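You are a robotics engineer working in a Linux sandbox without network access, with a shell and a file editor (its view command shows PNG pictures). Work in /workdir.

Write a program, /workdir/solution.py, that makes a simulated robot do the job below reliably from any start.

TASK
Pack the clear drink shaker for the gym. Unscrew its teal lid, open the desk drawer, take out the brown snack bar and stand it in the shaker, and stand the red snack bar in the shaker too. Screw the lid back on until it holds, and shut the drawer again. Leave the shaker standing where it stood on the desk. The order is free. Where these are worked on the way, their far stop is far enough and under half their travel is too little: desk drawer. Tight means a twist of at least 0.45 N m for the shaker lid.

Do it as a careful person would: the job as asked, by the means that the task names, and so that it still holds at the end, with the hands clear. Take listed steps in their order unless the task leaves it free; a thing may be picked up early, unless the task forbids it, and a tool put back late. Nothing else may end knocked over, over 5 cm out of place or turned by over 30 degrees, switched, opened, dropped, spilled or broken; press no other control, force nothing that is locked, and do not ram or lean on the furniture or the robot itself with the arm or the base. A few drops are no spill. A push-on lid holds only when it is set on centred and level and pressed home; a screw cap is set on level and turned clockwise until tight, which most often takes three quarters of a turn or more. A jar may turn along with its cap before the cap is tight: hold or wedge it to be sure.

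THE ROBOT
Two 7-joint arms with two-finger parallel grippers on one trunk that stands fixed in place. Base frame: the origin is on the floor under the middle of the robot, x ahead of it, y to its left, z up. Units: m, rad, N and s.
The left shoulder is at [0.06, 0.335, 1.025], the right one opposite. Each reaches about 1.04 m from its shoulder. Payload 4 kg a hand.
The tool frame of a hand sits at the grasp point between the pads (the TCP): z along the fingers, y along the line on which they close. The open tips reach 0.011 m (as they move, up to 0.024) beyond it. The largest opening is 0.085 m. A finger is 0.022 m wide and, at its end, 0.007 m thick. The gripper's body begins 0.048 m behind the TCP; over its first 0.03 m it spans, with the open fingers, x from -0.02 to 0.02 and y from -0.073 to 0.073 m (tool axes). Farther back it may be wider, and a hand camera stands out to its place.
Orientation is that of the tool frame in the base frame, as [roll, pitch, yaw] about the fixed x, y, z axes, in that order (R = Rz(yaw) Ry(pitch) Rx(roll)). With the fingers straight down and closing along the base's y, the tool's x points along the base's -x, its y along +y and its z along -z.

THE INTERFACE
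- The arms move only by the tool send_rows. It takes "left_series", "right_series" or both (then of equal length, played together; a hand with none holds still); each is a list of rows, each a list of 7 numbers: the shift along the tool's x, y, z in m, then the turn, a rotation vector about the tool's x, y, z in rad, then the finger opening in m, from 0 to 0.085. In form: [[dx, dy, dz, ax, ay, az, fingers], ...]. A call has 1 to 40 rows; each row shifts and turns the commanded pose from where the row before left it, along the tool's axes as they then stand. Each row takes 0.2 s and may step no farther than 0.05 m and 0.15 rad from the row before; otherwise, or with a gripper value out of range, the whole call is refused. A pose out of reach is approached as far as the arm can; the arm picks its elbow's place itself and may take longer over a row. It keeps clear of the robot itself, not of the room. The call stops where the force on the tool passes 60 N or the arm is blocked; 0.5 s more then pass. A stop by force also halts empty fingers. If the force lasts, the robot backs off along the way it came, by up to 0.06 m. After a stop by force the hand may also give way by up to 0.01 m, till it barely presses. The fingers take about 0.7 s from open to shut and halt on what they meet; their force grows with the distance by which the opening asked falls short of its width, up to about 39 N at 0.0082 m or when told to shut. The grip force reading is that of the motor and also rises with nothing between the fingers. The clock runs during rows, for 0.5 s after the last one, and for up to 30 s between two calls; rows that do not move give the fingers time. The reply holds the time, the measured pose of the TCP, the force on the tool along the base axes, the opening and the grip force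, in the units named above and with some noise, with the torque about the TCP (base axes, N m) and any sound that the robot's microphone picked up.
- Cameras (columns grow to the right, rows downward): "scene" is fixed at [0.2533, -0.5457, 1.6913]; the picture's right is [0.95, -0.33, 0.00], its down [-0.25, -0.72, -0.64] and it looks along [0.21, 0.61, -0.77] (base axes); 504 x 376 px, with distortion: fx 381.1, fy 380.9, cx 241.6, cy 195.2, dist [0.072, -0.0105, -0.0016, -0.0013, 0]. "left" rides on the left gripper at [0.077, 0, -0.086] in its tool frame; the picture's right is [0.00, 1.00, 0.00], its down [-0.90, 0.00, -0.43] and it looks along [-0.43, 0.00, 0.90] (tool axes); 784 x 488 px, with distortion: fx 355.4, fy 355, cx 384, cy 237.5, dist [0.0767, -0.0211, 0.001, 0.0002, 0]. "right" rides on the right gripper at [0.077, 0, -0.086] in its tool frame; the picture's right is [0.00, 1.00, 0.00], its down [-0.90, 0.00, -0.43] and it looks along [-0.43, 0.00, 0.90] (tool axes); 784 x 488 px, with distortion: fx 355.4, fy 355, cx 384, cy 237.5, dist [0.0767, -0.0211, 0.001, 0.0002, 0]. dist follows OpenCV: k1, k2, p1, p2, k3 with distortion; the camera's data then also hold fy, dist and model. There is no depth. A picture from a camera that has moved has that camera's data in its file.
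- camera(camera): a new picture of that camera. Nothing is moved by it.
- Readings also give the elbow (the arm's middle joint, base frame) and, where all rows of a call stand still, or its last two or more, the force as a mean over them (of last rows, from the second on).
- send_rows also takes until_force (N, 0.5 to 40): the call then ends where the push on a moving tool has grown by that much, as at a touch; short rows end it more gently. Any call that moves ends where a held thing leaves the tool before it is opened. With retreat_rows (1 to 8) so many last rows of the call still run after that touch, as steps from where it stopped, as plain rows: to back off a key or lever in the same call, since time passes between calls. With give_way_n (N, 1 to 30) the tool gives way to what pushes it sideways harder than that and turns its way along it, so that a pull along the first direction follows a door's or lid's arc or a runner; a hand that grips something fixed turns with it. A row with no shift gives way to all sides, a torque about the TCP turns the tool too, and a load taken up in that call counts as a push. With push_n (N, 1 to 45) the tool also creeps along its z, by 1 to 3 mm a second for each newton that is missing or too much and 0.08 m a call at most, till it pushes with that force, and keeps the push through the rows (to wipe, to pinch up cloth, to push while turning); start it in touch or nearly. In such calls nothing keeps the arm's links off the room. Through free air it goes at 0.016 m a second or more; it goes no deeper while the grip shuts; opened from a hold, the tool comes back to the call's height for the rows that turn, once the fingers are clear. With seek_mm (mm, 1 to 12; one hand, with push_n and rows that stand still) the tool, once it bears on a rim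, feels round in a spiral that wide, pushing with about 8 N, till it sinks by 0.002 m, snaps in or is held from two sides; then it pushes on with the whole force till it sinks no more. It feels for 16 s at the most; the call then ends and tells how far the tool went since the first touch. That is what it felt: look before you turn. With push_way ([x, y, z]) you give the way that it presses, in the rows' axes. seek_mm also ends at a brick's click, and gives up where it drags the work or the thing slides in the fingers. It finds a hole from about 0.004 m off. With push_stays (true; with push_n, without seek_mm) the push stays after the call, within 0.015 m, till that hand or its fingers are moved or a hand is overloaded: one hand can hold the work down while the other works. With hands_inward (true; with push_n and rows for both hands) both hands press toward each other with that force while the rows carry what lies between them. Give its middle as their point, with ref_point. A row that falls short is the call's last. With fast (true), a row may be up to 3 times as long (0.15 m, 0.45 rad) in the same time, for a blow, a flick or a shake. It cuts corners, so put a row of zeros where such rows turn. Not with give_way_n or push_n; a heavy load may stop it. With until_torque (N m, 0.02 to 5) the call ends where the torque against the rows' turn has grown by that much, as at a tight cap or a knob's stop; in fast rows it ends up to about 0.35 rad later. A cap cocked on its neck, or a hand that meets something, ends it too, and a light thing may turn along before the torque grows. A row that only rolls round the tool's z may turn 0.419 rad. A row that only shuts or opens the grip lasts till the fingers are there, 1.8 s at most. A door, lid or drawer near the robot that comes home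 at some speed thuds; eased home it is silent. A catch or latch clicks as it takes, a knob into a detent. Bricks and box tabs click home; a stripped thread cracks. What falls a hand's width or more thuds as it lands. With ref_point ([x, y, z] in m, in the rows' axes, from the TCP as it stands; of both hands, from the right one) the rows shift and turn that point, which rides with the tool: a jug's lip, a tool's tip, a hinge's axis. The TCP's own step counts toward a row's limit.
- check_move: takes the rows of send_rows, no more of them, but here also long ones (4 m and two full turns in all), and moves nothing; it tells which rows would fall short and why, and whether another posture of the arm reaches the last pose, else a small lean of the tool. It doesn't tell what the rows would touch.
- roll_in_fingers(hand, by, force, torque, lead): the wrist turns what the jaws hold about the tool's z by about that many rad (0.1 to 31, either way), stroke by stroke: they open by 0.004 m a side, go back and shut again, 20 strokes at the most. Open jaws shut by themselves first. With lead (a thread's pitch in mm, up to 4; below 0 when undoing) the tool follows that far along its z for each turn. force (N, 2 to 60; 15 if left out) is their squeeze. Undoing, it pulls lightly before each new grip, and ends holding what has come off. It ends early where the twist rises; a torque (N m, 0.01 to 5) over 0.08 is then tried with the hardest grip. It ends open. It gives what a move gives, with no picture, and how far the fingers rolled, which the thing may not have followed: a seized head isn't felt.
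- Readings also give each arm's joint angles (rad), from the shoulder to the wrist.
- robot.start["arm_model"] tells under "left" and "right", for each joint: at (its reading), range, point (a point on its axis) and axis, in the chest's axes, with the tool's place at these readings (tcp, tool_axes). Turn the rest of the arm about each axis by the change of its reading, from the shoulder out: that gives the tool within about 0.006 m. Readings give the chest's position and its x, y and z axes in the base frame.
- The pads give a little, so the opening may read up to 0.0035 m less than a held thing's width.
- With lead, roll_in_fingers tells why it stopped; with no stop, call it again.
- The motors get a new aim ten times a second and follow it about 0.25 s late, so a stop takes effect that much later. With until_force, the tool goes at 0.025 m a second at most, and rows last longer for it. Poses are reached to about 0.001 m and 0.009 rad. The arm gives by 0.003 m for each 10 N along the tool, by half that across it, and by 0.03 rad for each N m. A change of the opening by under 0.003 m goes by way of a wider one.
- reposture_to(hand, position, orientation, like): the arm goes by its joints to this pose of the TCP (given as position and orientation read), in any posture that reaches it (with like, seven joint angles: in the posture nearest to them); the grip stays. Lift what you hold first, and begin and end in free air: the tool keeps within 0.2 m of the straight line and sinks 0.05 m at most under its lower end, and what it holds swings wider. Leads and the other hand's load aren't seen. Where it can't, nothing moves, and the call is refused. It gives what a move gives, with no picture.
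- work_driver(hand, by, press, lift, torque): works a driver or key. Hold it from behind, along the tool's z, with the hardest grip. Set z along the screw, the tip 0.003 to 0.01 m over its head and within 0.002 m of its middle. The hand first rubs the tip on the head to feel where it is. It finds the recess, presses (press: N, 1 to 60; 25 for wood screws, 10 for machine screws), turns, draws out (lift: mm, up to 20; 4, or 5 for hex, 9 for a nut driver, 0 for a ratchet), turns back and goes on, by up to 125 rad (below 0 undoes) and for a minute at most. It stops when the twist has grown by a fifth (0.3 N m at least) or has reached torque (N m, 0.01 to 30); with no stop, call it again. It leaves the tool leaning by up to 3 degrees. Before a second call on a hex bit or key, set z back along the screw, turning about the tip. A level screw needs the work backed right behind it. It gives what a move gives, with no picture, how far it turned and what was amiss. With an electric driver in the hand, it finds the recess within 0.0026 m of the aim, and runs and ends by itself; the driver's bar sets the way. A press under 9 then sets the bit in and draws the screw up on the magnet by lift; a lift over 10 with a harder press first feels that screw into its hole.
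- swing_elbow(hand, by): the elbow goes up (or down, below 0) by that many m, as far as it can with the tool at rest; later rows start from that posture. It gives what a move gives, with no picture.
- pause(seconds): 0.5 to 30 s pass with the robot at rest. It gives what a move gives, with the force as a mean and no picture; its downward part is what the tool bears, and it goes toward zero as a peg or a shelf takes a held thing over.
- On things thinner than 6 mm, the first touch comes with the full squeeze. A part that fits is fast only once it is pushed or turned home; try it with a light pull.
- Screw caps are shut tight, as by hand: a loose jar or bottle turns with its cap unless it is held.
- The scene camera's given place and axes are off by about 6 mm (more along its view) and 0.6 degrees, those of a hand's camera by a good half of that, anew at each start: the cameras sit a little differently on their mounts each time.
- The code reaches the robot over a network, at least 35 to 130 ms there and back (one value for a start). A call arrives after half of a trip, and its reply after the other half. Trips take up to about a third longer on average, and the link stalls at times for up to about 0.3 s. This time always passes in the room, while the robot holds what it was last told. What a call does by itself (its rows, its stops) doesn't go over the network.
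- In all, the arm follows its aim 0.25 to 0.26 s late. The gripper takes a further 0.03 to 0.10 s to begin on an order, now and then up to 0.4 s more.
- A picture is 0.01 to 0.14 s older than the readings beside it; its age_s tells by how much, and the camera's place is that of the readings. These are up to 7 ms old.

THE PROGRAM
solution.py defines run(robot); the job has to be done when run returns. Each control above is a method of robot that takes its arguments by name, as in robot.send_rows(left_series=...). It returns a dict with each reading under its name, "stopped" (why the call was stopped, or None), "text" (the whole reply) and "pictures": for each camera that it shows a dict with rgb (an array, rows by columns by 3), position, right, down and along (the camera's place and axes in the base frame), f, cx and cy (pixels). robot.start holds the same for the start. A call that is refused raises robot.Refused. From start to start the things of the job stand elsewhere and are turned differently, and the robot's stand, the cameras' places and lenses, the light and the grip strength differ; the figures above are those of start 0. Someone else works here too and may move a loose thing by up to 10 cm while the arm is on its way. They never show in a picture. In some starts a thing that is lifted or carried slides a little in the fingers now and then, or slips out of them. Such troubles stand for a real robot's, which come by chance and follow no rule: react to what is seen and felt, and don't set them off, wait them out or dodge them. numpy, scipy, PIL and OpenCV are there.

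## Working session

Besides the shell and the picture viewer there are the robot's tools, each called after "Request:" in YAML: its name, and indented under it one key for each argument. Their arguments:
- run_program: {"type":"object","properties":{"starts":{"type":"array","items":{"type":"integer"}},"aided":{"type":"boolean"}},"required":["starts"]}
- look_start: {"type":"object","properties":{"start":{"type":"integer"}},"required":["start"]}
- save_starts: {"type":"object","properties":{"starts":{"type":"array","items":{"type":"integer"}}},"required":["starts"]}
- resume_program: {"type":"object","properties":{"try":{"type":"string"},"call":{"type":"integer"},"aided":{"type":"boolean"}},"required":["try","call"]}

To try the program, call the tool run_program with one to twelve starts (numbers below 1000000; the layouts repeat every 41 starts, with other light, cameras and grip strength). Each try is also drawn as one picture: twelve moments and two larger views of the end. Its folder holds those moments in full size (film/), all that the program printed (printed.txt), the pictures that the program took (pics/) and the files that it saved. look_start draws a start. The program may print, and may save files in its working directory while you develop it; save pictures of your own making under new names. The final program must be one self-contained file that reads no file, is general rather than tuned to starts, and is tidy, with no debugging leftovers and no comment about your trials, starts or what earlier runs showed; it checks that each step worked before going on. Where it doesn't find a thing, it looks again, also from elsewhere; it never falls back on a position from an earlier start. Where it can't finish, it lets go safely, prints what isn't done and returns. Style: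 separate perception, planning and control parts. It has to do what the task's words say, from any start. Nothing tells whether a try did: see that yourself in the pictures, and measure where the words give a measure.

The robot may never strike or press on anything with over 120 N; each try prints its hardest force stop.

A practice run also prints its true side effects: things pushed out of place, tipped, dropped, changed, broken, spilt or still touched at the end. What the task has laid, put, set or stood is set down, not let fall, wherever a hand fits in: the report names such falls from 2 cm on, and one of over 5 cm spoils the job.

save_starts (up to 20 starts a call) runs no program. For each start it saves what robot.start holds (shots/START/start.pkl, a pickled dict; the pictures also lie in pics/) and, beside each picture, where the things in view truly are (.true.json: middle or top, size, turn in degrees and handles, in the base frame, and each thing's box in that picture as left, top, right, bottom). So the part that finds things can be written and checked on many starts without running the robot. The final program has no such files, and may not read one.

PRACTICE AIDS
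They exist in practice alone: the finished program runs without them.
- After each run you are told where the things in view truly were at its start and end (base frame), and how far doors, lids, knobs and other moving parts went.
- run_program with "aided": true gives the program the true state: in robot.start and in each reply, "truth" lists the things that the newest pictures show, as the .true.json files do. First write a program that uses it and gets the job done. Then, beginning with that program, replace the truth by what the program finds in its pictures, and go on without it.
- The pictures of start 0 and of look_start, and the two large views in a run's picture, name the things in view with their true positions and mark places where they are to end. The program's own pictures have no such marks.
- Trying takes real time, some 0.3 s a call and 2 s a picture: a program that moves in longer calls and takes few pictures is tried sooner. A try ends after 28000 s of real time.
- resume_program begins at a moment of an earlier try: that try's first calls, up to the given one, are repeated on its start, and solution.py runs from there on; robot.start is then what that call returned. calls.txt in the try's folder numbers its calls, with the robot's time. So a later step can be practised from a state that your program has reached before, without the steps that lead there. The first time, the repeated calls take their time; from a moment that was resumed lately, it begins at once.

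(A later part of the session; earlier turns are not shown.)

```bash
cd /workdir; wc -l src/*.py; dev/sm2 059 | grep -v MOVED | cut -c1-200 | head -120
```

```text
   141 src/a_head.py
   579 src/b_see.py
   488 src/c_plan.py
   173 src/d_ctrl.py
   973 src/e_job.py
  2354 total
## 059_start328
201   see find_bar take_bar/close_in (36.5 -0.3 0.5) -11 deg ERR [1.81 1.67] 
212   see find_bar take_bar/close_in (30.0 -0.1 0.5) -3 deg ERR [2.53 2.36] 
214   see find_bar take_bar/close_in (29.5 -1.7 0.5) -1 deg ERR [2.49 1.77] 
252 !! hand_over/meet reposture_to was refused: it found no way there; nothing moved | 
All done.
## 059_start329
All done.
## 059_start330
Trouble: the lid is still caught on the neck.
All done.
## 059_start333
Trouble: no hand reaches the red bar.
172 !! hand_over/meet the brown bar left the right hand | 
Trouble: the brown bar left the right hand.
193 !! grip_bar/lift_bar the brown bar left the right hand | 
Trouble: the brown bar left the right hand.
Not done: pack the red bar.
## 059_start336
All done.
## 059_start338
All done.
## 059_start342
286 !! stand_by/stand_by reposture_to was refused: it found no way there; nothing moved | 
289 !! stand_by/stand_by reposture_to was refused: it found no way there; nothing moved | 
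All done.
## 059_start352
284 !! stand_by/stand_by reposture_to was refused: it found no way there; nothing moved | 
287 !! stand_by/stand_by reposture_to was refused: it found no way there; nothing moved | 
Trouble: the lid does not find the neck.
358 !! stand_by/stand_by reposture_to was refused: it found no way there; nothing moved | 
361 !! stand_by/stand_by reposture_to was refused: it found no way there; nothing moved | 
Trouble: the lid does not find the neck.
432 !! stand_by/stand_by reposture_to was refused: it found no way there; nothing moved | 
435 !! stand_by/stand_by reposture_to was refused: it found no way there; nothing moved | 
All done.
## 059_start357
212 !! hand_over/meet reposture_to was refused: it found no way there; nothing moved | 
All done.
## 059_start367
All done.
2.30 2.11T| 2.30 2.13T| 2.29 2.09T| 2.30 2.13T| 2.30 2.13T| 2.30 2.14T| 2.30 2.14T| 2.30 2.12T| 2.30 2.14T| 2.30 2.14T| 
1 1 1 1 1 1 1 9 1 1 
```

```bash
cd /workdir; cat src/e_job.py
```

```text
# ================================================================ the job

BARS = ("red bar", "brown bar")
HANDLE_RANGE = 0.13
STROKE = 2.6
FIRM_TWIST, FULL_TWIST = 0.65, 1.05
TIP = deg(58)
# The kinds of grip on a lying bar, the surest first: opening, skews, leans and the clearance asked.
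BAR_GRIPS = ((0.058, (0,), (0,), 0.003), (0.08, (18, -18, 34, -34), (0,), 0.003), (0.058, (0,), (13, -13), -0.002))


def best_route(arms, routes, prices, opening=None, ignore=(), margin=0.004):
    """The arm, the route's number and the first posture of the cheapest route that can be followed, or None."""
    options = []
    for arm in arms:
        extra = arm.extra() if opening is None else finger_balls(opening)
        cost, first, _ = arm.planner.rank(routes, prices, arm.joints, extra, arm.other.balls(), ignore, margin)
        options.append((cost.min(), arm, int(cost.argmin()), first[cost.argmin()]))
    cost, *choice = min(options, key=lambda option: option[0])
    return choice if np.isfinite(cost) else None


def lifted(grip):
    """The poses by which a hand lifts the shaker off the desk, drawing it back a little to spare its reach."""
    return shifted(grip, 0.015 * UP), shifted(backed(grip, 0.025), 0.04 * UP)


def best_meeting(holder, costs, postures, routes, prices, extra):
    """Of the holder's postures the best one at which the other arm can follow one of the routes that belong to it.

    Gives the posture's number, that route and the other arm's first posture.
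    """
    worker = holder.other
    usable = np.flatnonzero(np.isfinite(costs))
    usable = usable[np.argsort(costs[usable])][:320 // len(prices)]
    if len(usable):
        routes = np.array([routes(k) for k in usable])
        alone = worker.planner.rank(routes.reshape(-1, *routes.shape[2:]), np.tile(prices, len(usable)),
                                    worker.joints, extra)[0]
        total = costs[usable] + alone.reshape(len(usable), -1).min(1)
        for k in np.argsort(total)[:np.isfinite(total).sum()]:
            other = holder.balls(postures[usable[k]], bare=True)
            cost, first, _ = worker.planner.rank(routes[k], prices, worker.joints, extra, other, margin=0.0)
            if np.isfinite(cost.min()):
                return usable[k], routes[k, cost.argmin()], first[cost.argmin()]
    raise Trouble("the hands find no place to meet")


class Job:
    """The steps of the job, and what is known of the things between them."""

    def __init__(self, robot):
        self.room, readings = Room(), dict(robot.start)
        self.arms = [Arm(robot, hand, readings, self.room) for hand in HANDS]
        self.arms[0].other, self.arms[1].other = self.arms[::-1]
        for arm in self.arms:
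            arm.eye.calibrate(robot.start["pictures"][arm.hand], arm.tool)
        self.shaker = None
        self.home = None
        self.taken = None
        self.lane = ()
        self.tipper = None
        self.capped = True
        self.wound = np.inf
        self.lid = None
        self.lid_fell = False
        self.bars = {}
        self.packed = []

    # ---------------------------------------------------------------- looking

    @staticmethod
    def view(arm):
        """What an arm's camera sees past the robot and its load."""
        view = arm.view()
        view.hide_balls(np.vstack([arm.other.balls(), placed(arm.tool, arm.load)]))
        return view

    def scene_view(self):
        view = View(self.arms[0].picture("scene"))
        view.hide_balls(np.vstack([arm.balls() for arm in self.arms]))
        return view

    def overview(self):
        self.park(*self.arms)
        free = [arm for arm in self.arms if arm.thing is None]
        for arm in free:
            arm.spread()
        return [self.view(arm) for arm in free]

    def view_from(self, target, slopes, distances):
        """A view of a point from the free hand that gets there best, or None."""
        free = [arm for arm in self.arms if arm.thing is None]
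        turns = deg([0, 20, -20, 45, -45])
        routes = viewpoints(target, heading(self.room.desk[:3, 0]) + turns, deg(slopes), distances)
        prices = np.repeat(np.abs(turns), len(routes) // len(turns))
        choice = free and best_route(free, routes, prices, WIDE, margin=0.03)
        if not choice:
            return None
        arm, _, posture = choice
        self.park(arm.other)
        arm.travel(posture)
        arm.spread()
        return self.view(arm)

    def desk_views(self, near=None):
        """Lists of views of the desk's top, each taken when asked for: from afar first, then from nearer."""
        yield self.overview()
        spots = list(carry(self.room.desk, [(0.02, side, DESK_TOP) for side in (-0.05, 0.22, -0.32)]))
        for spot in spots if near is None else [near[:3, 3], *spots]:
            view = self.view_from(spot, (45, 60), (0.36, 0.46))
            yield [view] if view else []
        self.park(*self.arms)
        yield [self.scene_view()]

    def drawer_views(self):
        """Lists of views into the drawer, each taken when asked for: from above, under the desk, behind the front."""
        sides, front = (-0.13, 0.13), DRAWER_FRONT + 0.07 - self.room.pulled
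        for side, (depth, slopes) in [*itertools.product(sides, ((-0.26, (55, 65)), (-0.15, (28, 34)))),
                                      *itertools.product(sides, ((front, (95, 85)),))]:
            view = self.view_from(carry(self.room.desk, [depth, side, DRAWER_FLOOR]), slopes, (0.33, 0.4))
            yield [view] if view else []

    def search_desk(self, name, find, near=None):
        for views in filter(None, self.desk_views(near)):
            found = find(views)
            if found is not None:
                return found
        raise Trouble(f"the {name} is not to be seen")

    def note_shaker(self, frame):
        self.shaker, self.room.things["shaker"] = frame, placed(frame, shaker_balls())

    def note_lid(self, frame):
        self.lid, self.room.things["lid"] = frame, placed(frame, lid_balls())

    def note_bar(self, name, frame, views=()):
        self.bars[name], self.room.things[name] = frame, placed(frame, bar_balls())
        if views and frame[2, 3] < DRAWER_RIM:
            self.room.clutter = find_clutter(views, self.room, frame)

    def locate_shaker(self):
        self.note_shaker(self.search_desk(
            "shaker", lambda views: find_shaker(views, self.room.desk, self.capped, self.shaker), self.shaker))
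        self.room.surveyed = True

    def locate_lid(self):
        """Look for the lid on the desk; where it is not there, see whether it sits on the shaker."""
        def find(views):
            for view in views:
                view.hide_balls(self.room.things["shaker"] * [1, 1, 1, 1.3])
            return find_lid(views, self.room.desk)

        try:
            self.note_lid(self.search_desk("lid", find, self.lid))
        except Trouble:
            self.lid = None
            self.room.things.pop("lid", None)
            self.capped = find_shaker(self.overview(), self.room.desk, True, self.shaker) is not None
            raise

    def locate_bar(self, name):
        """Look for a bar where it is expected and then elsewhere; far from there a doubtful sight counts last."""
        last = self.bars.get(name)
        in_drawer = name == "brown bar" if last is None else last[2, 3] < DRAWER_RIM
        places = [(self.desk_views(None if in_drawer else last), DESK_TOP, None if in_drawer else last)]
        if self.room.pulled > 0.1:
            places.insert(0 if in_drawer else 1, (self.drawer_views(), DRAWER_FLOOR, None))
        seen = []
        for sights, surface, near in places:
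            seen.append(([], surface))
            for views in sights:
                seen[-1][0].extend(views)
                found = None if near is None else find_bar(views, self.room, name, surface, near, lenient=True)
                found = find_bar(views, self.room, name, surface) if found is None else found
                if found is not None:
                    return self.note_bar(name, found, views)
        for views, surface in seen:
            found = find_bar(views, self.room, name, surface, lenient=True)
            if found is not None:
                return self.note_bar(name, found, views)
        self.room.decoys.clear()
        raise Trouble(f"the {name} is not to be seen")

    def note_fall(self, thing, frame):
        """Expect a thing that has left a hand right below where it was."""
        in_drawer = carry(inverse(self.room.desk), frame[:3, 3])[0] < DESK_EDGE
        if thing == "shaker":
            self.note_shaker(pose([*frame[:2, 3], DESK_TOP]))
        elif thing == "lid":
            self.note_lid(pose([*frame[:2, 3], DESK_TOP]))
            self.capped, self.lid_fell = False, True
        else:
            self.note_bar(thing, pose([*frame[:2, 3], (DRAWER_FLOOR if in_drawer else DESK_TOP) + BAR_THICK / 2]))

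    def survey(self):
        """Find the desk and the things that stand on it."""
        views = self.overview()
        self.room.desk = find_desk(views)
        for azimuth in deg([0, 70]):
            if self.room.desk is None:
                self.park(*self.arms, azimuth=azimuth)
                views += [self.scene_view(), *map(self.view, self.arms)]
                self.room.desk = find_desk(views)
        if self.room.desk is None:
            raise Trouble("the desk is not to be seen")
        self.locate_shaker()
        self.locate_bar("red bar")

    @staticmethod
    def watch_shaker(holder):
        """See how the shaker now sits in the hand that holds it; tells whether it was seen, and may be capped."""
        seen, capped = shaker_in_fingers(holder.view(), holder.tool @ holder.held, held=True)
        if seen is not None:
            pads = carry(inverse(seen), holder.tool[:3, 3])[2] * UP
            offset = carry(inverse(holder.tool), carry(seen, pads))
            holder.hold("shaker", shifted(seen, -offset[1] * holder.tool[:3, 1]), shaker_balls())
        return seen is not None, capped

    def close_in(self, arm, thing, route, find, ignore=()):
        """Follow a route to its last pose but one, shifting it with the thing till two looks in a row agree.

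        Gives the thing's frame and the shift; the shift is None where the thing calls for a new plan.
        """
        shift, seen = np.eye(4), thing
        for look in range(len(route) + 3):
            stop = route[min(look, len(route) - 2)]
            arm.glide(shift @ stop)
            before, seen = seen, find([self.view(arm)], seen)
            if seen is None:
                return None, None
            shift = seen @ inverse(thing)
            length, swing = gap(thing, seen)
            if length > 0.03 or swing > 0.25 or not arm.can_follow(
                    shift @ stop, shift @ route[-1], ignore=ignore, margin=-0.004):
                return seen, None
            length, swing = gap(before, seen)
            if look >= max(1, len(route) - 2) and length < 0.005 and swing < 0.06:
                break
        arm.glide(shift @ route[-2])
        return seen, shift

    # ---------------------------------------------------------------- arms

    @staticmethod
    def park(*arms, azimuth=deg(35)):
        """Bring arms out of each other's way, to where their cameras overlook the desk; a bar is held flat."""
        for arm in arms:
            if arm.thing in BARS:
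                poses = [pose([0.55, 0.48 * arm.side, 1.15], aim(-arm.side * deg(15), tilt, roll))
                         for tilt, roll in itertools.product(deg([80, 55, 20]), deg([90, -90]))]
            else:
                poses = [pose([0.42, 0.48 * arm.side, 1.18], aim(-arm.side * azimuth, tilt, np.pi))
                         for tilt in deg([32, 38])]
            if not any(np.less(gap(arm.tool, place), (0.02, 0.05)).all() for place in poses):
                choice = best_route([arm], np.array(poses)[:, None], 0.1 * np.arange(len(poses)))
                if choice is None:
                    raise Trouble(f"the {arm.hand} arm cannot be parked")
                arm.travel(choice[2])

    def stand_by(self, arm, working):
        """Leave the other arm its lane between a working posture and the shaker's place.

        A load waits low over the desk or the drawer, if it can.
        """
        if arm.thing is not None:
            spots = box((-0.04, 0.05), np.arange(-0.42, 0.45, 0.1), (DESK_TOP + 0.14,))
            if self.room.pulled > 0.2:
                spots = np.vstack([spots, box((-0.27,), (-0.21, 0.21), (DESK_TOP + 0.14,))])
            pitch, flips = (0.0, (0.0,)) if arm.thing == "lid" else (-0.2, (0.0, np.pi))
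            frames = np.vstack([level_frames(arm.held, arm.chain.shoulder, spot, pitch, flips)
                                for spot in carry(self.room.desk, spots)])
            prices = [8 * over_desk(self.room.desk, frame[:3, 3]) for frame in frames]
            postures = [arm.other.joints, *self.lane, *np.linspace(working, self.lane[-1], 4, endpoint=False)]
            crowd = np.vstack([arm.other.balls(q) for q in postures]) + [0, 0, 0, 0.04]
            cost, first, _ = arm.planner.rank((frames @ inverse(arm.held))[:, None], prices, arm.joints, arm.extra(),
                                              crowd, margin=0.02)
            LOG["stand"] = cost.min()
            if np.isfinite(cost.min()):
                return arm.travel(first[cost.argmin()])
        self.park(arm)

    @staticmethod
    def withdraw(arm, *legs, margin=0.002):
        """Leave by the first of some shifts that is clear; tells whether there was one."""
        for shift in legs:
            if arm.can_follow(shifted(arm.command, shift), margin=margin):
                arm.glide(shifted(arm.command, shift))
                return True
        return False

    # ---------------------------------------------------------------- drawer

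    def slide_drawer(self, goal, by_handle, to_stop=False):
        """One haul of the drawer; to_stop goes on gently till it meets its stop, and eases off the robot's plate."""
        desk, inward = self.room.desk, self.room.desk[:3, 0]
        routes, prices = (handle_routes if by_handle else panel_routes)(desk, self.room.pulled, goal)
        opening = 0.034 if by_handle else 0.066
        self.park(*self.arms)
        pulled, self.room.pulled = self.room.pulled, 0.0
        choice = best_route(self.arms, routes, prices, opening, margin=-0.006)
        self.room.pulled = pulled
        if choice is None:
            raise Trouble("no hand reaches the drawer")
        arm, number, posture = choice
        before, grip = routes[number][:2]
        arm.fingers(opening)
        arm.travel(posture)
        arm.glide(before)
        if by_handle and arm.feel(shifted(grip, 0.035 * inward), until_force=5):
            self.note_drawer_front(arm)
            arm.glide(shifted(arm.tool, -0.006 * inward))
        elif not by_handle:
            arm.feel(grip, until_force=8)
< truncated lines 317-668 >
...ist = -arm.read("wrist_torque") @ arm.tool[:3, 2]
                firm += twist > FIRM_TWIST
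                tight = twist > FULL_TWIST or firm >= 20
                LOG["twist"] = LOG.get("twist", []) + [round(twist, 2)]
                if tight:
                    break
            arm.fingers(WIDE)
            if tight:
                return arm.glide(backed(arm.command, 0.06))
            arm.glide(middle, start, angle=0.14)
        arm.glide(backed(arm.command, 0.06))
        raise Trouble("the lid does not get tight")

    def put_lid_on(self):
        """Seat the lid on the neck; gives the arm that then holds the shaker."""
        worker = self.take_lid()
        holder = self.take_shaker([worker.other])

        def routes(shaker):
            grips = [shaker @ pose([0, 0, LID_TOP - LID_HEIGHT + 0.003]) @ spin(z=angle) @ inverse(worker.held)
                     for angle in deg(np.arange(0, 360, 45))]
            return [[shifted(grip, 0.04 * shaker[:3, 2]), grip, backed(grip, 0.06)] for grip in grips]

        self.present(holder, (0.0,), routes, np.zeros(8), finger_balls(WIDE))
        self.seat_lid(worker)
        worker.release()
        self.capped, self.wound = True, 0.0
        worker.glide(backed(worker.command, 0.06))
        self.park(worker)
        return holder

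    def cap(self):
        holder = self.take_shaker(self.arms) if self.capped else self.put_lid_on()
        worker = holder.other
        worker.spread()
        route, sits = self.present(holder, (0.0,), self.twisting_routes, np.zeros(6), finger_balls(WIDE))
        if sits:
            worker.glide(route[0])
            self.screw_tight(worker, route)
        if sits and self.wound < np.pi / 2:
            self.unscrew(worker, route)
        if not sits or self.wound < np.pi / 2:
            self.capped, self.lid_fell = False, True
            self.lift_lid(worker, holder.tool @ holder.held @ pose([0, 0, LID_TOP - LID_HEIGHT + 0.007]))
            raise Trouble("the lid sat askew on the neck")
        self.return_shaker(holder)

    # ---------------------------------------------------------------- bars

    def bar_plan(self, name, surface, blocked):
        """The best grip on a bar: arm, opening, the bar's frame, route and posture; or None.

        After grips that were blocked it asks for more room, and prefers one unlike them.
        """
        options = []
        for opening, skews, leans, margin in BAR_GRIPS:
            frames, grips, prices = zip(*bar_grips(self.room, self.bars[name], surface, opening, skews, leans, blocked))
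            routes = [[backed(grip, 0.08 if surface == DESK_TOP else 0.13), backed(grip, 0.06), grip] for grip in grips]
            choice = best_route(self.arms, routes, prices, opening, (name,), margin + 0.003 * min(2, len(blocked)))
            if choice:
                arm, k, posture = choice
                options.append((prices[k], (arm, opening, frames[k], routes[k][1:], posture)))
                if prices[k] < 2.5:
                    break
        return min(options, key=lambda option: option[0], default=(0, None))[1]

    def take_bar(self, name):
        """Lift a bar by a grip across its width."""
        self.locate_bar(name)
        blocked = []
        for _ in range(8):
            surface = DRAWER_FLOOR if self.bars[name][2, 3] < DRAWER_RIM else DESK_TOP
            self.park(*self.arms)
            plan = self.bar_plan(name, surface, blocked)
            if plan is None:
                self.drag_bar(name)
                self.locate_bar(name)
                continue
            arm, opening, bar, route, posture = plan
            arm.fingers(opening)
            arm.travel(posture)
            seen, shift = self.close_in(arm, bar, route, ignore=(name,),
                                        find=lambda views, near: find_bar(views, self.room, name, surface, near, True))
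            if seen is not None:
                self.note_bar(name, seen)
            if shift is not None and self.grip_bar(arm, name, shift @ route[-1], blocked):
                return arm
            arm.spread(opening)
            arm.glide(backed(arm.command, 0.06))
            if seen is None or shift is not None:
                self.locate_bar(name)
        raise Trouble(f"the {name} could not be gripped")

    def grip_bar(self, arm, name, grip, blocked):
        """Close on a bar and lift it. A hand that is again stopped just short takes the bar to lie on something."""
        rise = 0.0
        if arm.feel(grip, until_force=6):
            blocked.append(grip)
            arm.glide(backed(arm.command, 0.003))
            rise = arm.tool[2, 3] - grip[2, 3]
            if len(blocked) < 2 or rise > 0.016:
                return False
        if BAR_THICK - 0.004 < arm.fingers(0) < BAR_WIDTH + 0.003:
            self.lift_bar(arm, name, shifted(self.bars[name], rise * UP))
        elif arm.width < 0.001:
            self.room.decoys.append(self.bars[name])
        return arm.thing == name

    def lift_bar(self, arm, name, bar):
        """Note how the closing fingers have centred and turned the bar, and lift it clear."""
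        across = arm.tool[:3, 1] * np.sign(arm.tool[:3, 1] @ bar[:3, 1])
        pads = carry(arm.tool, [0, 0, 0.014])
        along = unit(np.cross(across, UP))
        middle = pads + ((bar[:3, 3] - pads) @ bar[:3, 0]) * along
        frame = pose([*middle[:2], bar[2, 3]], np.column_stack([along, across, np.cross(along, across)]))
        if arm.width < (BAR_THICK + BAR_WIDTH) / 2:
            frame = shifted(frame @ spin(x=np.pi / 2), (BAR_WIDTH - BAR_THICK) / 2 * UP)
        arm.hold(name, frame, bar_balls())
        arm.glide(shifted(backed(arm.command, 0.02), 0.006 * UP), step=0.008)
        for _ in range(20):
            if placed(arm.tool, arm.load)[:, 2].min() > DESK_TOP + 0.05:
                break
            if not self.withdraw(arm, 0.04 * UP, -0.04 * arm.command[:3, 2], margin=0.014):
                arm.glide(arm.planner.step_up(arm.command, arm.joints, arm.extra()), step=0.008)

    def drag_bar(self, name):
        """Draw a bar that no grip reaches to a better place, under the shut fingertips."""
        shifts = drag_shifts(self.room, name, self.bars[name])[:12]
        for margin, shift in itertools.product((-0.001, -0.008), shifts):
            routes, prices = drag_routes(self.room.desk, self.bars[name], shift)
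            choice = best_route(self.arms, routes, prices, 0.0, (name,), margin)
            if choice:
                break
        else:
            raise Trouble(f"no hand reaches the {name}")
        arm, number, posture = choice
        before, above, end, after, _ = routes[number]
        arm.fingers(0)
        arm.travel(posture)
        arm.glide(before)
        if not arm.feel(above, until_force=4):
            arm.feel(shifted(above, -0.012 * UP), step=0.003, until_force=3)
            arm.feel(shifted(end, (arm.command[2, 3] - above[2, 3] + 0.004) * UP), step=0.004, push_n=4,
                     push_way=(end[:3, :3].T @ -UP).tolist())
            arm.feel(after, until_force=6)
        arm.glide(backed(arm.command, 0.05))
        self.withdraw(arm, -0.05 * arm.command[:3, 2])

    def meet(self, giver, held, grips, opening):
        """Bring the other hand's open fingers round what a hand holds, to one of some grips in that thing's frame."""
        taker = giver.other
        ways = list(itertools.product(meeting_places(self.room.desk, self.shaker), -taker.side * deg([20, 45, 70, 95]),
                                      deg([45, 70, 89]), deg(np.arange(0, 360, 45))))
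        things = [pose(place, aim(*angles) @ grips[0][:3, :3].T) for (place, _), *angles in ways]
        prices = [price + 1.5 * abs(aim(*angles)[2, 0]) for (_, price), *angles in ways]
        costs, postures, _ = giver.planner.rank([[give, backed(give, 0.06)] for give in things @ inverse(held)],
                                                prices, giver.joints, giver.extra(), taker.balls())
        number, route, posture = best_meeting(
            giver, costs, postures, lambda k: [[backed(grip, 0.075), grip] for grip in things[k] @ grips],
            np.zeros(len(grips)), finger_balls(opening))
        giver.travel(postures[number])
        taker.spread(opening)
        taker.travel(posture)
        before, grip = giver.tool @ held @ inverse(things[number]) @ route
        taker.glide(before)
        taker.feel(grip, until_force=6)

    def hand_over(self, giver):
        """The other hand takes the bar end-on by the thin fin at its free end."""
        taker, name = giver.other, giver.thing
        held = giver.held if giver.width > 0.012 else giver.held @ spin(z=np.pi)
        self.meet(giver, held, [fin_grip(0.032) @ spin(z=flip) for flip in (0, np.pi)], 0.08)
        try:
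            self.feel_for_fin(taker)
        except Slipped:
            if taker.opening > 0 or taker.width < 0.0015:
                raise
        taker.hold(name, taker.tool @ inverse(fin_grip(BAR_FIN if taker.width < 0.006 else 0.032)), bar_balls())
        giver.release(0.06)
        giver.glide(backed(giver.command, 0.06), step=0.01)
        if taker.width >= 0.006:
            raise Trouble(f"the {taker.hand} hand has caught the {name} by its body")
        return taker

    @staticmethod
    def feel_for_fin(arm):
        """Close on the end of the bar that the other hand holds, ever farther out, till only its fin is between."""
        thick = False
        for _ in range(12):
            width = arm.fingers(0)
            if thick and 0.0015 < width < 0.006:
                return
            thick = thick or width >= 0.006
            arm.fingers(0.035 if width > 0.0015 else 0.08)
            arm.feel(backed(arm.command, 0.005 if width >= 0.006 else -0.008), until_force=6)
        arm.glide(backed(arm.command, 0.075))
        raise Trouble(f"the {arm.hand} hand did not get hold of the {arm.other.thing}")

    def pack(self, name):
        """Stand a bar in the shaker."""
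        if name in self.packed:
            return
        self.uncap()
        worker = self.hand_over(self.take_bar(name))
        if worker is self.tipper or not self.shaker_plan([worker.other]):
            self.park(worker.other)
            worker = self.hand_over(worker)
        self.park(worker.other)
        holder = self.take_shaker([worker.other])
        height = 0.011 if self.packed else -0.006
        route, _ = self.present(holder, (TIP,), lambda shaker: [slide_in(shaker, height, flip) for flip in (1, -1)],
                                np.zeros(2), finger_balls(0))
        worker.glide(route[0])
        seen = bar_in_fingers(worker.view(), worker.tool, worker.tool @ worker.held)
        if seen is not None:
            route = route @ worker.held @ inverse(seen) @ worker.tool
            worker.hold(name, seen, bar_balls())
            worker.glide(route[0])
        if not worker.feel(route[1], until_force=6):
            worker.feel(route[2], until_force=12)
        if np.linalg.norm(worker.tool[:3, 3] - route[-1][:3, 3]) > 0.02:
            worker.glide(route[0], step=0.01)
            raise Trouble(f"the {name} does not go into the shaker")
        worker.release(0.011)
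        worker.glide(backed(worker.command, 0.08), step=0.008)
        if worker.fingers(0) > 0.0015:
            worker.hold(name, worker.tool @ inverse(fin_grip(BAR_FIN)), bar_balls())
            raise Trouble(f"the {name} has stayed in the fingers")
        self.packed.append(name)
        self.tipper = holder
        self.return_shaker(holder)

    # ---------------------------------------------------------------- the whole

    def put_down(self, arm):
        """Lay the lid or a bar on a free place of the desk."""
        name = arm.thing
        pitches, flips = ((0.0,), (0.0,)) if name == "lid" else ((0.0, 0.45, -0.45), (0.0, np.pi))
        frames, prices = [], []
        spots = zip(*self.free_spots((-0.098, -0.02) if name == "lid" else (-0.05, 0.0)))
        for (spot, price), pitch in itertools.product(spots, pitches):
            height = 0.0 if name == "lid" else max(BAR_THICK, BAR_LENGTH * abs(np.sin(pitch))) / 2
            frames += level_frames(arm.held, arm.chain.shoulder, spot + height * UP, pitch, flips)
            prices += [price + 4 * abs(pitch)] * (len(frames) - len(prices))
        routes = [[shifted(down, 0.05 * UP), down, backed(down, 0.05)] for down in np.array(frames) @ inverse(arm.held)]
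        choice = best_route([arm], routes, prices, arm.width, margin=0.002)
        if choice is None:
            raise Trouble(f"there is no place to lay the {name}")
        _, number, posture = choice
        arm.travel(posture)
        arm.feel(shifted(routes[number][1], -0.01 * UP), step=0.004, until_force=3)
        place = (arm.tool @ arm.held)[:2, 3]
        arm.release(min(WIDE, arm.width + 0.02))
        if name == "lid":
            self.note_lid(pose([*place, DESK_TOP]))
        else:
            self.note_bar(name, frames[number])
        arm.glide(backed(arm.command, 0.05), step=0.01)

    def let_go(self):
        """Put down whatever is held, and park the arms."""
        for arm in self.arms:
            if arm.thing is None and arm.opening == 0:
                empty = arm.width < 0.0015
                arm.fingers(min(WIDE, arm.width + 0.02))
                if not empty:
                    self.withdraw(arm, -0.05 * arm.command[:3, 2])
        for arm in self.arms:
            if arm.thing == "shaker":
                self.return_shaker(arm)
        for arm in self.arms:
            if arm.thing is not None:
                self.park(arm.other)
                self.put_down(arm)
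        self.park(*self.arms)

    def succeeds(self, step, *arguments):
        try:
            step(*arguments)
        except (Trouble, ValueError, IndexError, cv2.error) as trouble:
            print(f"Trouble: {trouble}.")
            if isinstance(trouble, Slipped):
                self.note_fall(trouble.thing, trouble.frame)
            return False
        return True

    def attempt(self, step, *arguments):
        for _ in range(5):
            if self.succeeds(step, *arguments):
                return True
            if not self.succeeds(self.let_go):
                self.succeeds(self.let_go)
        return False

    def run(self):
        steps = [("open the drawer", self.open_drawer), ("unscrew the lid", self.uncap),
                 ("pack the red bar", self.pack, "red bar"), ("pack the brown bar", self.pack, "brown bar"),
                 ("screw the lid on", self.cap), ("shut the drawer", self.shut_drawer),
                 ("leave the shaker in its place", self.check_shaker), ("clear the hands", self.let_go)]
        self.attempt(self.survey)
        undone = [words for words, *step in steps if self.shaker is None or not self.attempt(*step)]
        print("Not done: " + ", ".join(undone) + "." if undone else "All done.")


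def run(robot):
    Job(robot).run()
```

```bash
cd /workdir; sed -n 315,670p src/e_job.py
```

```text
        elif not by_handle:
            arm.feel(grip, until_force=8)
        low, high = (0.008, 0.018) if by_handle else (0.02, 0.032)
        if not low < arm.fingers(0) < high:
            arm.fingers(opening)
            arm.glide(before)
            raise Trouble("the fingers missed the drawer")
        if not by_handle:
            self.room.pulled = DRAWER_FRONT + DRAWER_WALL / 2 - carry(inverse(desk), carry(arm.tool, [0, 0, 0.012]))[0]
        start, way, length = arm.tool, np.sign(pulled - goal) * inward, abs(self.room.pulled - goal)
        arm.feel(shifted(arm.command, max(0.0, length - 0.03 * to_stop) * way), step=0.012)
        stopped = to_stop and arm.feel(shifted(arm.command, 0.055 * way), step=0.0014, until_force=12)
        self.room.pulled -= (arm.tool[:3, 3] - start[:3, 3]) @ inward
        kept, arm.command = arm.width > low, arm.tool
        if stopped and 0 < goal < DRAWER_TRAVEL:
            arm.glide(shifted(arm.command, 0.003 * inward))
            self.room.pulled -= 0.003
        elif stopped and abs(self.room.pulled - goal) < 0.012:
            self.room.pulled = goal
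        arm.fingers(opening)
        if by_handle:
            arm.glide(backed(arm.command, 0.025))
            self.withdraw(arm, -0.03 * arm.command[:3, 2])
        else:
            arm.glide(shifted(arm.command, 0.06 * UP))
        if not kept or abs(self.room.pulled - goal) > 0.03:
            raise Trouble("the drawer did not follow the hand")

    def note_drawer_front(self, arm):
        """The fingertips touch the drawer's front: this tells where the desk is, or how far out the drawer."""
        front = carry(inverse(self.room.desk) @ arm.tool, tip_corners(arm.width))[:, 0].max()
        error = front - (DRAWER_FRONT - self.room.pulled)
        if self.room.pulled == 0 and abs(error) < 0.025:
            self.room.desk = self.room.desk @ pose([error, 0, 0])
        elif abs(error) < 0.03:
            self.room.pulled -= error

    def open_drawer(self):
        if self.room.pulled < HANDLE_RANGE - 0.025:
            self.slide_drawer(HANDLE_RANGE, by_handle=True)
        self.slide_drawer(drawer_reach(self.room.desk), by_handle=False, to_stop=True)

    def shut_drawer(self):
        if self.room.pulled > HANDLE_RANGE + 0.025:
            self.slide_drawer(HANDLE_RANGE, by_handle=False)
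        if self.room.pulled > 0.004:
            self.slide_drawer(0.0, by_handle=True, to_stop=True)
        if self.room.pulled > 0.008:
            raise Trouble("the drawer stands ajar")

    # ---------------------------------------------------------------- shaker

    def shaker_plan(self, arms):
        """The arm, the route and the end postures for a grip on the shaker from which it can be tipped, or None."""
        options = []
        for arm in arms:
            line = self.shaker[:3, 3] - arm.chain.shoulder
            routes, prices = [], []
            for slant, azimuth in itertools.product(deg(np.arange(-60, 61, 12)), deg([15, 60])):
                grip = shaker_grip(self.shaker, heading(line) + slant)
                work = pose([0.62, 0.05, 0.9], aim(-arm.side * azimuth, deg(87)))
                routes.append([shifted(backed(grip, 0.16), 0.06 * UP), shifted(backed(grip, 0.075), 0.012 * UP), grip,
                               *lifted(grip), work, work @ spin(z=arm.side * TIP)])
                prices.append(0.3 * abs(slant) + 15 * max(0.0, np.linalg.norm(line) - 0.92))
            cost, first, last = arm.planner.rank(routes, prices, arm.joints, finger_balls(WIDE), ignore=("shaker",))
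            options.append((cost.min(), arm, routes[cost.argmin()][:3], first[cost.argmin()], last[cost.argmin()]))
        cost, *choice = min(options, key=lambda option: option[0])
        return choice if np.isfinite(cost) else None

    def take_shaker(self, arms):
        """Grip the shaker from the side with one of the arms and lift it."""
        for _ in range(5):
            plan = self.shaker_plan(arms)
            if plan is None:
                raise Trouble("no hand reaches the shaker")
            arm, route, posture, working = plan
            gripping = arm.planner.follow(np.array([route]), posture[None], arm.extra(), margin=-1.0)[1][0]
            self.lane = posture, gripping
            self.stand_by(arm.other, working)
            arm.spread()
            arm.travel(posture)
            seen, shift = self.close_in(arm, self.shaker, route, ignore=("shaker",),
                                        find=lambda views, near: find_shaker(views, self.room.desk, self.capped, near))
            if seen is not None:
                self.note_shaker(seen)
            if shift is not None and self.grip_shaker(arm, shift @ route[-1]):
                return arm
            self.withdraw(arm, 0.02 * UP - 0.05 * arm.command[:3, 2])
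            if seen is None:
                self.locate_shaker()
        raise Trouble("the shaker could not be gripped")

    def grip_shaker(self, arm, grip):
        """Slide the fingers round the shaker, close them and lift; where that fails, back out."""
        start = arm.command
        arm.feel(grip, step=0.005, until_force=4)
        seen, _ = shaker_in_fingers(arm.view(), self.shaker, held=False)
        if seen is not None:
            self.note_shaker(pose([*seen[:2, 3], DESK_TOP]))
        offset = carry(inverse(arm.tool), carry(self.shaker, SHAKER_WAIST * UP))
        if seen is not None and 0.003 < abs(offset[2]) < 0.02:
            arm.feel(backed(arm.command, -offset[2]), step=0.005, until_force=4)
            offset = carry(inverse(arm.tool), carry(self.shaker, SHAKER_WAIST * UP))
        if abs(offset[2]) > 0.007 or not 0.074 < arm.fingers(0) < 0.083:
            arm.fingers(WIDE)
            arm.glide(start, step=0.008)
            return False
        self.shaker, self.taken = shifted(self.shaker, -offset[1] * arm.tool[:3, 1]), heading(arm.tool[:3, 2])
        self.home = self.shaker if self.home is None else self.home
        arm.hold("shaker", self.shaker, shaker_balls())
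        arm.glide(*lifted(arm.command), step=0.008)
        return True

    def present(self, holder, tips, routes, prices, extra):
        """Carry the shaker to where the other hand can work on it, and bring that hand there.

        Gives that hand's route, and whether the lid may be on the neck. A shaker that has slid far is gripped anew.
        """
        def sits_at(frame):
            seen, lid_seen = self.watch_shaker(holder)
            return seen and np.less(gap(holder.tool @ holder.held, frame), (0.022, 0.13)).all(), lid_seen

        poses = work_poses(holder.side, tips)
        for _ in range(3):
            legs = np.array([[holder.tool, work @ spin(z=-holder.side * tip), work]
                             for work, tip in zip(poses, itertools.cycle(tips))])
            costs, ends = holder.planner.follow(legs, np.tile(holder.joints, (len(legs), 1)), holder.extra(),
                                                holder.other.balls() + [0, 0, 0, 0.015])
            costs += [3 * over_desk(self.room.desk, work[:3, 3]) for work in poses]
            shakers = np.array(poses) @ holder.held
            number, route, posture = best_meeting(holder, costs, ends, lambda k: routes(shakers[k]), prices, extra)
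            holder.glide(*legs[number, 1:], angle=0.07)
            steady, capped = sits_at(shakers[number])
            if steady:
                holder.other.travel(posture)
                steady, capped = sits_at(shakers[number])
            if steady:
                return holder.tool @ holder.held @ inverse(shakers[number]) @ route, capped
            self.return_shaker(holder)
            self.take_shaker([holder])
        raise Trouble("the shaker keeps shifting in the fingers")

    def return_shaker(self, arm):
        """Set the shaker down where it stood; where the arm cannot get there, where it was last taken from."""
        self.stand_by(arm.other, arm.joints)
        arm.glide(pose(arm.command[:3, 3], aim(heading(arm.command[:3, 2]), deg(87))), angle=0.07)
        spare = 0.0 if self.watch_shaker(arm)[0] else 0.05
        ahead = heading(inverse(arm.held)[:3, 2])
        downs = [place @ spin(z=self.taken + slant - ahead) @ inverse(arm.held)
                 for place in (self.home, self.shaker) for slant in deg([0, 12, -12, 24, -24])]
        down = next((down for down in downs[:5] if arm.can_follow(*lifted(down)[::-1], margin=0.0, berth=0.02)), None)
        if down is None:
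            self.park(arm.other)
            down = next((down for down in downs if arm.can_follow(*lifted(down)[::-1], margin=0.0)), downs[5])
        low, high = (shifted(place, spare * UP) for place in lifted(down))
        arm.glide(high, angle=0.07)
        arm.feel(low, until_force=5)
        for _ in range(3):
            touched = arm.feel(shifted(down, -0.025 * UP), step=0.004, until_force=4)
            frame = arm.tool @ arm.held
            if touched and frame[2, 3] < DESK_TOP + 0.004:
                break
            self.watch_shaker(arm)
        if not touched:
            raise Trouble("the shaker found no ground")
        arm.release()
        self.note_shaker(pose([*frame[:2, 3], DESK_TOP]))
        arm.glide(backed(arm.command, 0.06), step=0.008)
        self.withdraw(arm, 0.05 * UP - 0.08 * arm.command[:3, 2], 0.05 * UP)

    def check_shaker(self):
        """See that the shaker stands where it stood, and set it there anew where it seems not to."""
        self.locate_shaker()
        if self.home is not None and gap(self.shaker, self.home)[0] > 0.03:
            self.return_shaker(self.take_shaker(self.arms))
            if gap(self.shaker, self.home)[0] > 0.03:
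                raise Trouble("the shaker stands off its place")

    # ---------------------------------------------------------------- lid

    @staticmethod
    def twisting_routes(shaker):
        """Ways to come down on the lid and turn it a stroke clockwise."""
        lid = shaker @ pose([0, 0, LID_TOP - LID_HEIGHT])
        grips = [lid_grip(lid, azimuth) for azimuth in deg(np.arange(0, 360, 60))]
        return [[backed(grip, 0.06), grip, grip @ spin(z=STROKE / 2), grip @ spin(z=STROKE)] for grip in grips]

    def grip_lid(self, arm, grip):
        arm.feel(grip, until_force=6)
        if not 0.071 < arm.fingers(0) < 0.08:
            arm.fingers(WIDE)
            arm.glide(backed(arm.command, 0.05))
            raise Trouble("the fingers missed the lid")

    def unscrew(self, arm, route):
        """Turn the lid anticlockwise, stroke by stroke, till it lifts; it is left on the neck, the hand above it."""
        above, end, middle, start = route
        arm.glide(above, backed(middle, 0.06), backed(start, 0.06), angle=0.14)
        for stroke in range(5):
            self.grip_lid(arm, start)
            rise = 0.0016 * (stroke + 1) if stroke < 2 else 0.003
            arm.glide(backed(middle, rise - 0.0008), backed(end, rise), angle=0.14)
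            free = stroke > 0 and not arm.feel(backed(arm.command, 0.012), step=0.003, until_force=6)
            if free:
                arm.feel(backed(arm.command, -0.016), step=0.003, until_force=3)
            arm.fingers(WIDE)
            if free:
                return arm.glide(backed(arm.command, 0.06))
            start = backed(route[3], rise)
            arm.glide(backed(middle, rise), start, angle=0.14)
        raise Trouble("the lid does not come off")

    def free_spots(self, depths=(-0.098, -0.02)):
        """Free places on the desk, and their prices."""
        spots = carry(self.room.desk, [(x, y, DESK_TOP) for x in depths for y in np.arange(-0.42, 0.34, 0.06)])
        crowd = [self.shaker[:3, 3]] + [balls[:, :3].mean(0) for balls in self.room.things.values()
                                        if balls[0, 2] > DESK_TOP]
        lanes = np.array([point + share * unit((arm.chain.shoulder - point) * [1, 1, 0])
                          for point in crowd for arm in self.arms for share in (0.06, 0.12, 0.18)])
        near, lane = (np.linalg.norm((spots[:, None] - points)[..., :2], axis=2).min(1) for points in (crowd, lanes))
        prices = 12 * np.clip(0.22 - near, 0, None) + 12 * np.clip(0.14 - lane, 0, None)
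        return spots[near > 0.125], prices[near > 0.125]

    def lift_lid(self, arm, lid):
        """Lift the loose lid off the neck, with the fingers as slanted as the reach to the desk will need."""
        spots, prices = self.free_spots()
        outward = heading(carry(inverse(lid), arm.chain.shoulder)) + np.pi
        options = []
        for tilt, roll in itertools.product(deg([0, 30, 48, 62]), (0, np.pi)):
            downs = [lid_grip(pose(spot), heading(spot - arm.chain.shoulder), tilt, roll) for spot in spots]
            laying = arm.planner.rank([[shifted(down, 0.05 * UP), down] for down in downs], prices, arm.joints,
                                      finger_balls(WIDE), margin=0.002)[0].min()
            grips = [lid_grip(lid, outward + slant, tilt, roll) for slant in deg([0, 35, -35, 70, -70])]
            routes = [[backed(grip, 0.06), grip, shifted(grip, 0.04 * lid[:3, 2])] for grip in grips]
            cost, first, _ = arm.planner.rank(routes, np.zeros(len(routes)), arm.joints, finger_balls(WIDE),
                                              arm.other.balls(bare=True), margin=0.002)
            options.append((laying + cost.min() + 0.5 * tilt, routes[cost.argmin()], first[cost.argmin()]))
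        cost, (before, grip, raised), posture = min(options, key=lambda option: option[0])
        if not np.isfinite(cost):
            raise Trouble("there is no place for the lid")
        arm.travel(posture)
        arm.glide(before)
        self.grip_lid(arm, grip)
        arm.hold("lid", lid, lid_balls())
        if arm.feel(raised, step=0.004, until_force=8):
            arm.release()
            arm.glide(backed(arm.command, 0.06))
            raise Trouble("the lid is still caught on the neck")
        self.capped = self.lid_fell = False

    def uncap(self):
        if self.lid_fell and not self.capped:
            self.locate_lid()
        if not self.capped:
            return
        holder = self.take_shaker(self.arms)
        worker = holder.other
        worker.spread()
        route, _ = self.present(holder, (0.0,), self.twisting_routes, np.zeros(6), finger_balls(WIDE))
        self.unscrew(worker, route)
        self.lift_lid(worker, holder.tool @ holder.held @ pose([0, 0, LID_TOP - LID_HEIGHT + 0.003]))
        self.let_go()

    def take_lid(self):
        """Lift the lid off the desk with an arm whose partner reaches the shaker."""
        if self.lid is None:
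            self.locate_lid()
        for _ in range(5):
            arms = [arm for arm in self.arms if self.shaker_plan([arm.other])]
            ways = list(itertools.product(deg(np.arange(-90, 136, 15)), deg([0, 30, 48, 62]), (0, np.pi)))
            grips = [lid_grip(self.lid, *way) for way in ways]
            routes = [[backed(grip, 0.07), grip, shifted(grip, 0.04 * UP)] for grip in grips]
            choice = arms and best_route(arms, routes, [tilt for _, tilt, _ in ways], WIDE, ("lid",), 0.002)
            if not choice:
                raise Trouble("no hand reaches the lid")
            arm, number, posture = choice
            self.park(arm.other)
            arm.spread()
            arm.travel(posture)
            seen, shift = self.close_in(arm, self.lid, routes[number][:2], ignore=("lid",),
                                        find=lambda views, near: find_lid(views, self.room.desk, near))
            if seen is None:
                self.locate_lid()
                continue
            self.note_lid(seen)
            if shift is not None:
                upturned = self.lid_fell and self.lid_is_hollow(arm)
                self.grip_lid(arm, shift @ grips[number])
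                seen = shifted(seen, -carry(inverse(arm.tool), seen[:3, 3])[1] * arm.tool[:3, 1])
                arm.hold("lid", seen @ pose(LID_HEIGHT * UP) @ spin(x=np.pi) if upturned else seen, lid_balls())
                arm.glide(shifted(arm.command, 0.04 * UP), step=0.008)
                self.lid, self.lid_fell = None, False
                if not upturned:
                    return arm
                self.turn_over(arm, max(deg(30), ways[number][1]))
        raise Trouble("the lid could not be gripped")

    def lid_is_hollow(self, arm):
        """Feel with the shut fingertips whether the lid lies with its open side up."""
        start, over = arm.command, fingertip_at(self.lid[:3, 3] + 0.035 * UP, arm.command[:3, :3])
        arm.fingers(0)
        arm.glide(over)
        touched = arm.feel(shifted(over, -0.025 * UP), step=0.003, until_force=3)
        arm.glide(over, start)
        arm.spread()
        return not touched

    def turn_over(self, giver, tilt):
        """The other hand takes the upturned lid from its closed side, and lays it down the right way up."""
        taker, across = giver.other, heading(inverse(giver.held)[:3, 1])
        self.meet(giver, giver.held, [lid_grip(pose(), across + half, tilt) for half in (0, np.pi)], WIDE)
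        self.grip_lid(taker, taker.command)
        taker.hold("lid", giver.tool @ giver.held, lid_balls())
        giver.release()
        giver.glide(backed(giver.command, 0.06), step=0.01)
        self.let_go()

    def seat_lid(self, arm):
        """Lower the lid on to the neck; where it bears on the rim, feel for the neck, and then look whether it sits."""
        holder, miss = arm.other, np.zeros(3)

        def height():
            return (inverse(holder.tool @ holder.held) @ arm.tool @ arm.held)[2, 3] - (LID_TOP - LID_HEIGHT)

        for _ in range(4):
            shaker = holder.tool @ holder.held
            lid, axis = inverse(shaker) @ arm.command @ arm.held, shaker[:3, 2]
            neck = shifted(shaker, miss + (LID_TOP - LID_HEIGHT) * axis)
            seated = neck @ spin(z=heading(lid[:3, 0])) @ inverse(arm.held)
            arm.glide(shifted(seated, 0.028 * axis))
            free = arm.wrench()
            arm.feel(shifted(seated, -0.008 * axis), step=0.002, until_force=3)
            if height() > 0.009:
                way = (arm.tool[:3, :3].T @ -axis).tolist()
                force, torque = arm.wrench(push_n=3, push_way=way) - free
                contact = np.cross(axis, torque + np.cross(arm.tool[:3, 3] - carry(shaker, SHAKER_RIM * UP), force))
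                arm.wrench(push_n=5, seek_mm=5, push_way=way)
                miss = 0.5 * miss + 0.003 * unit(contact + 1e-9)
            if all(self.watch_shaker(holder)) and height() < 0.009:
                return
            arm.glide(shifted(arm.command, 0.02 * axis), step=0.008)
        raise Trouble("the lid does not find the neck")

    def screw_tight(self, arm, route):
        """Turn the lid clockwise, stroke by stroke, till it meets its stop or the pads slip under a firm twist."""
        _, start, middle, end = route
        firm, tight = 0, False
        for _ in range(6):
            self.grip_lid(arm, start)
            stiff = firm or arm.feel(middle, end @ spin(z=-0.3), step=0.02, angle=0.14, push_n=5, until_torque=0.35)
            self.wound += gap(start, arm.tool)[1]
            for _ in range(min(24, int(gap(arm.tool, end)[1] / 0.025)) if stiff else 0):
                arm.feel(arm.command @ spin(z=0.025), angle=0.013)
                twist = -arm.read("wrist_torque") @ arm.tool[:3, 2]
                firm += twist > FIRM_TWIST
                tight = twist > FULL_TWIST or firm >= 20
```

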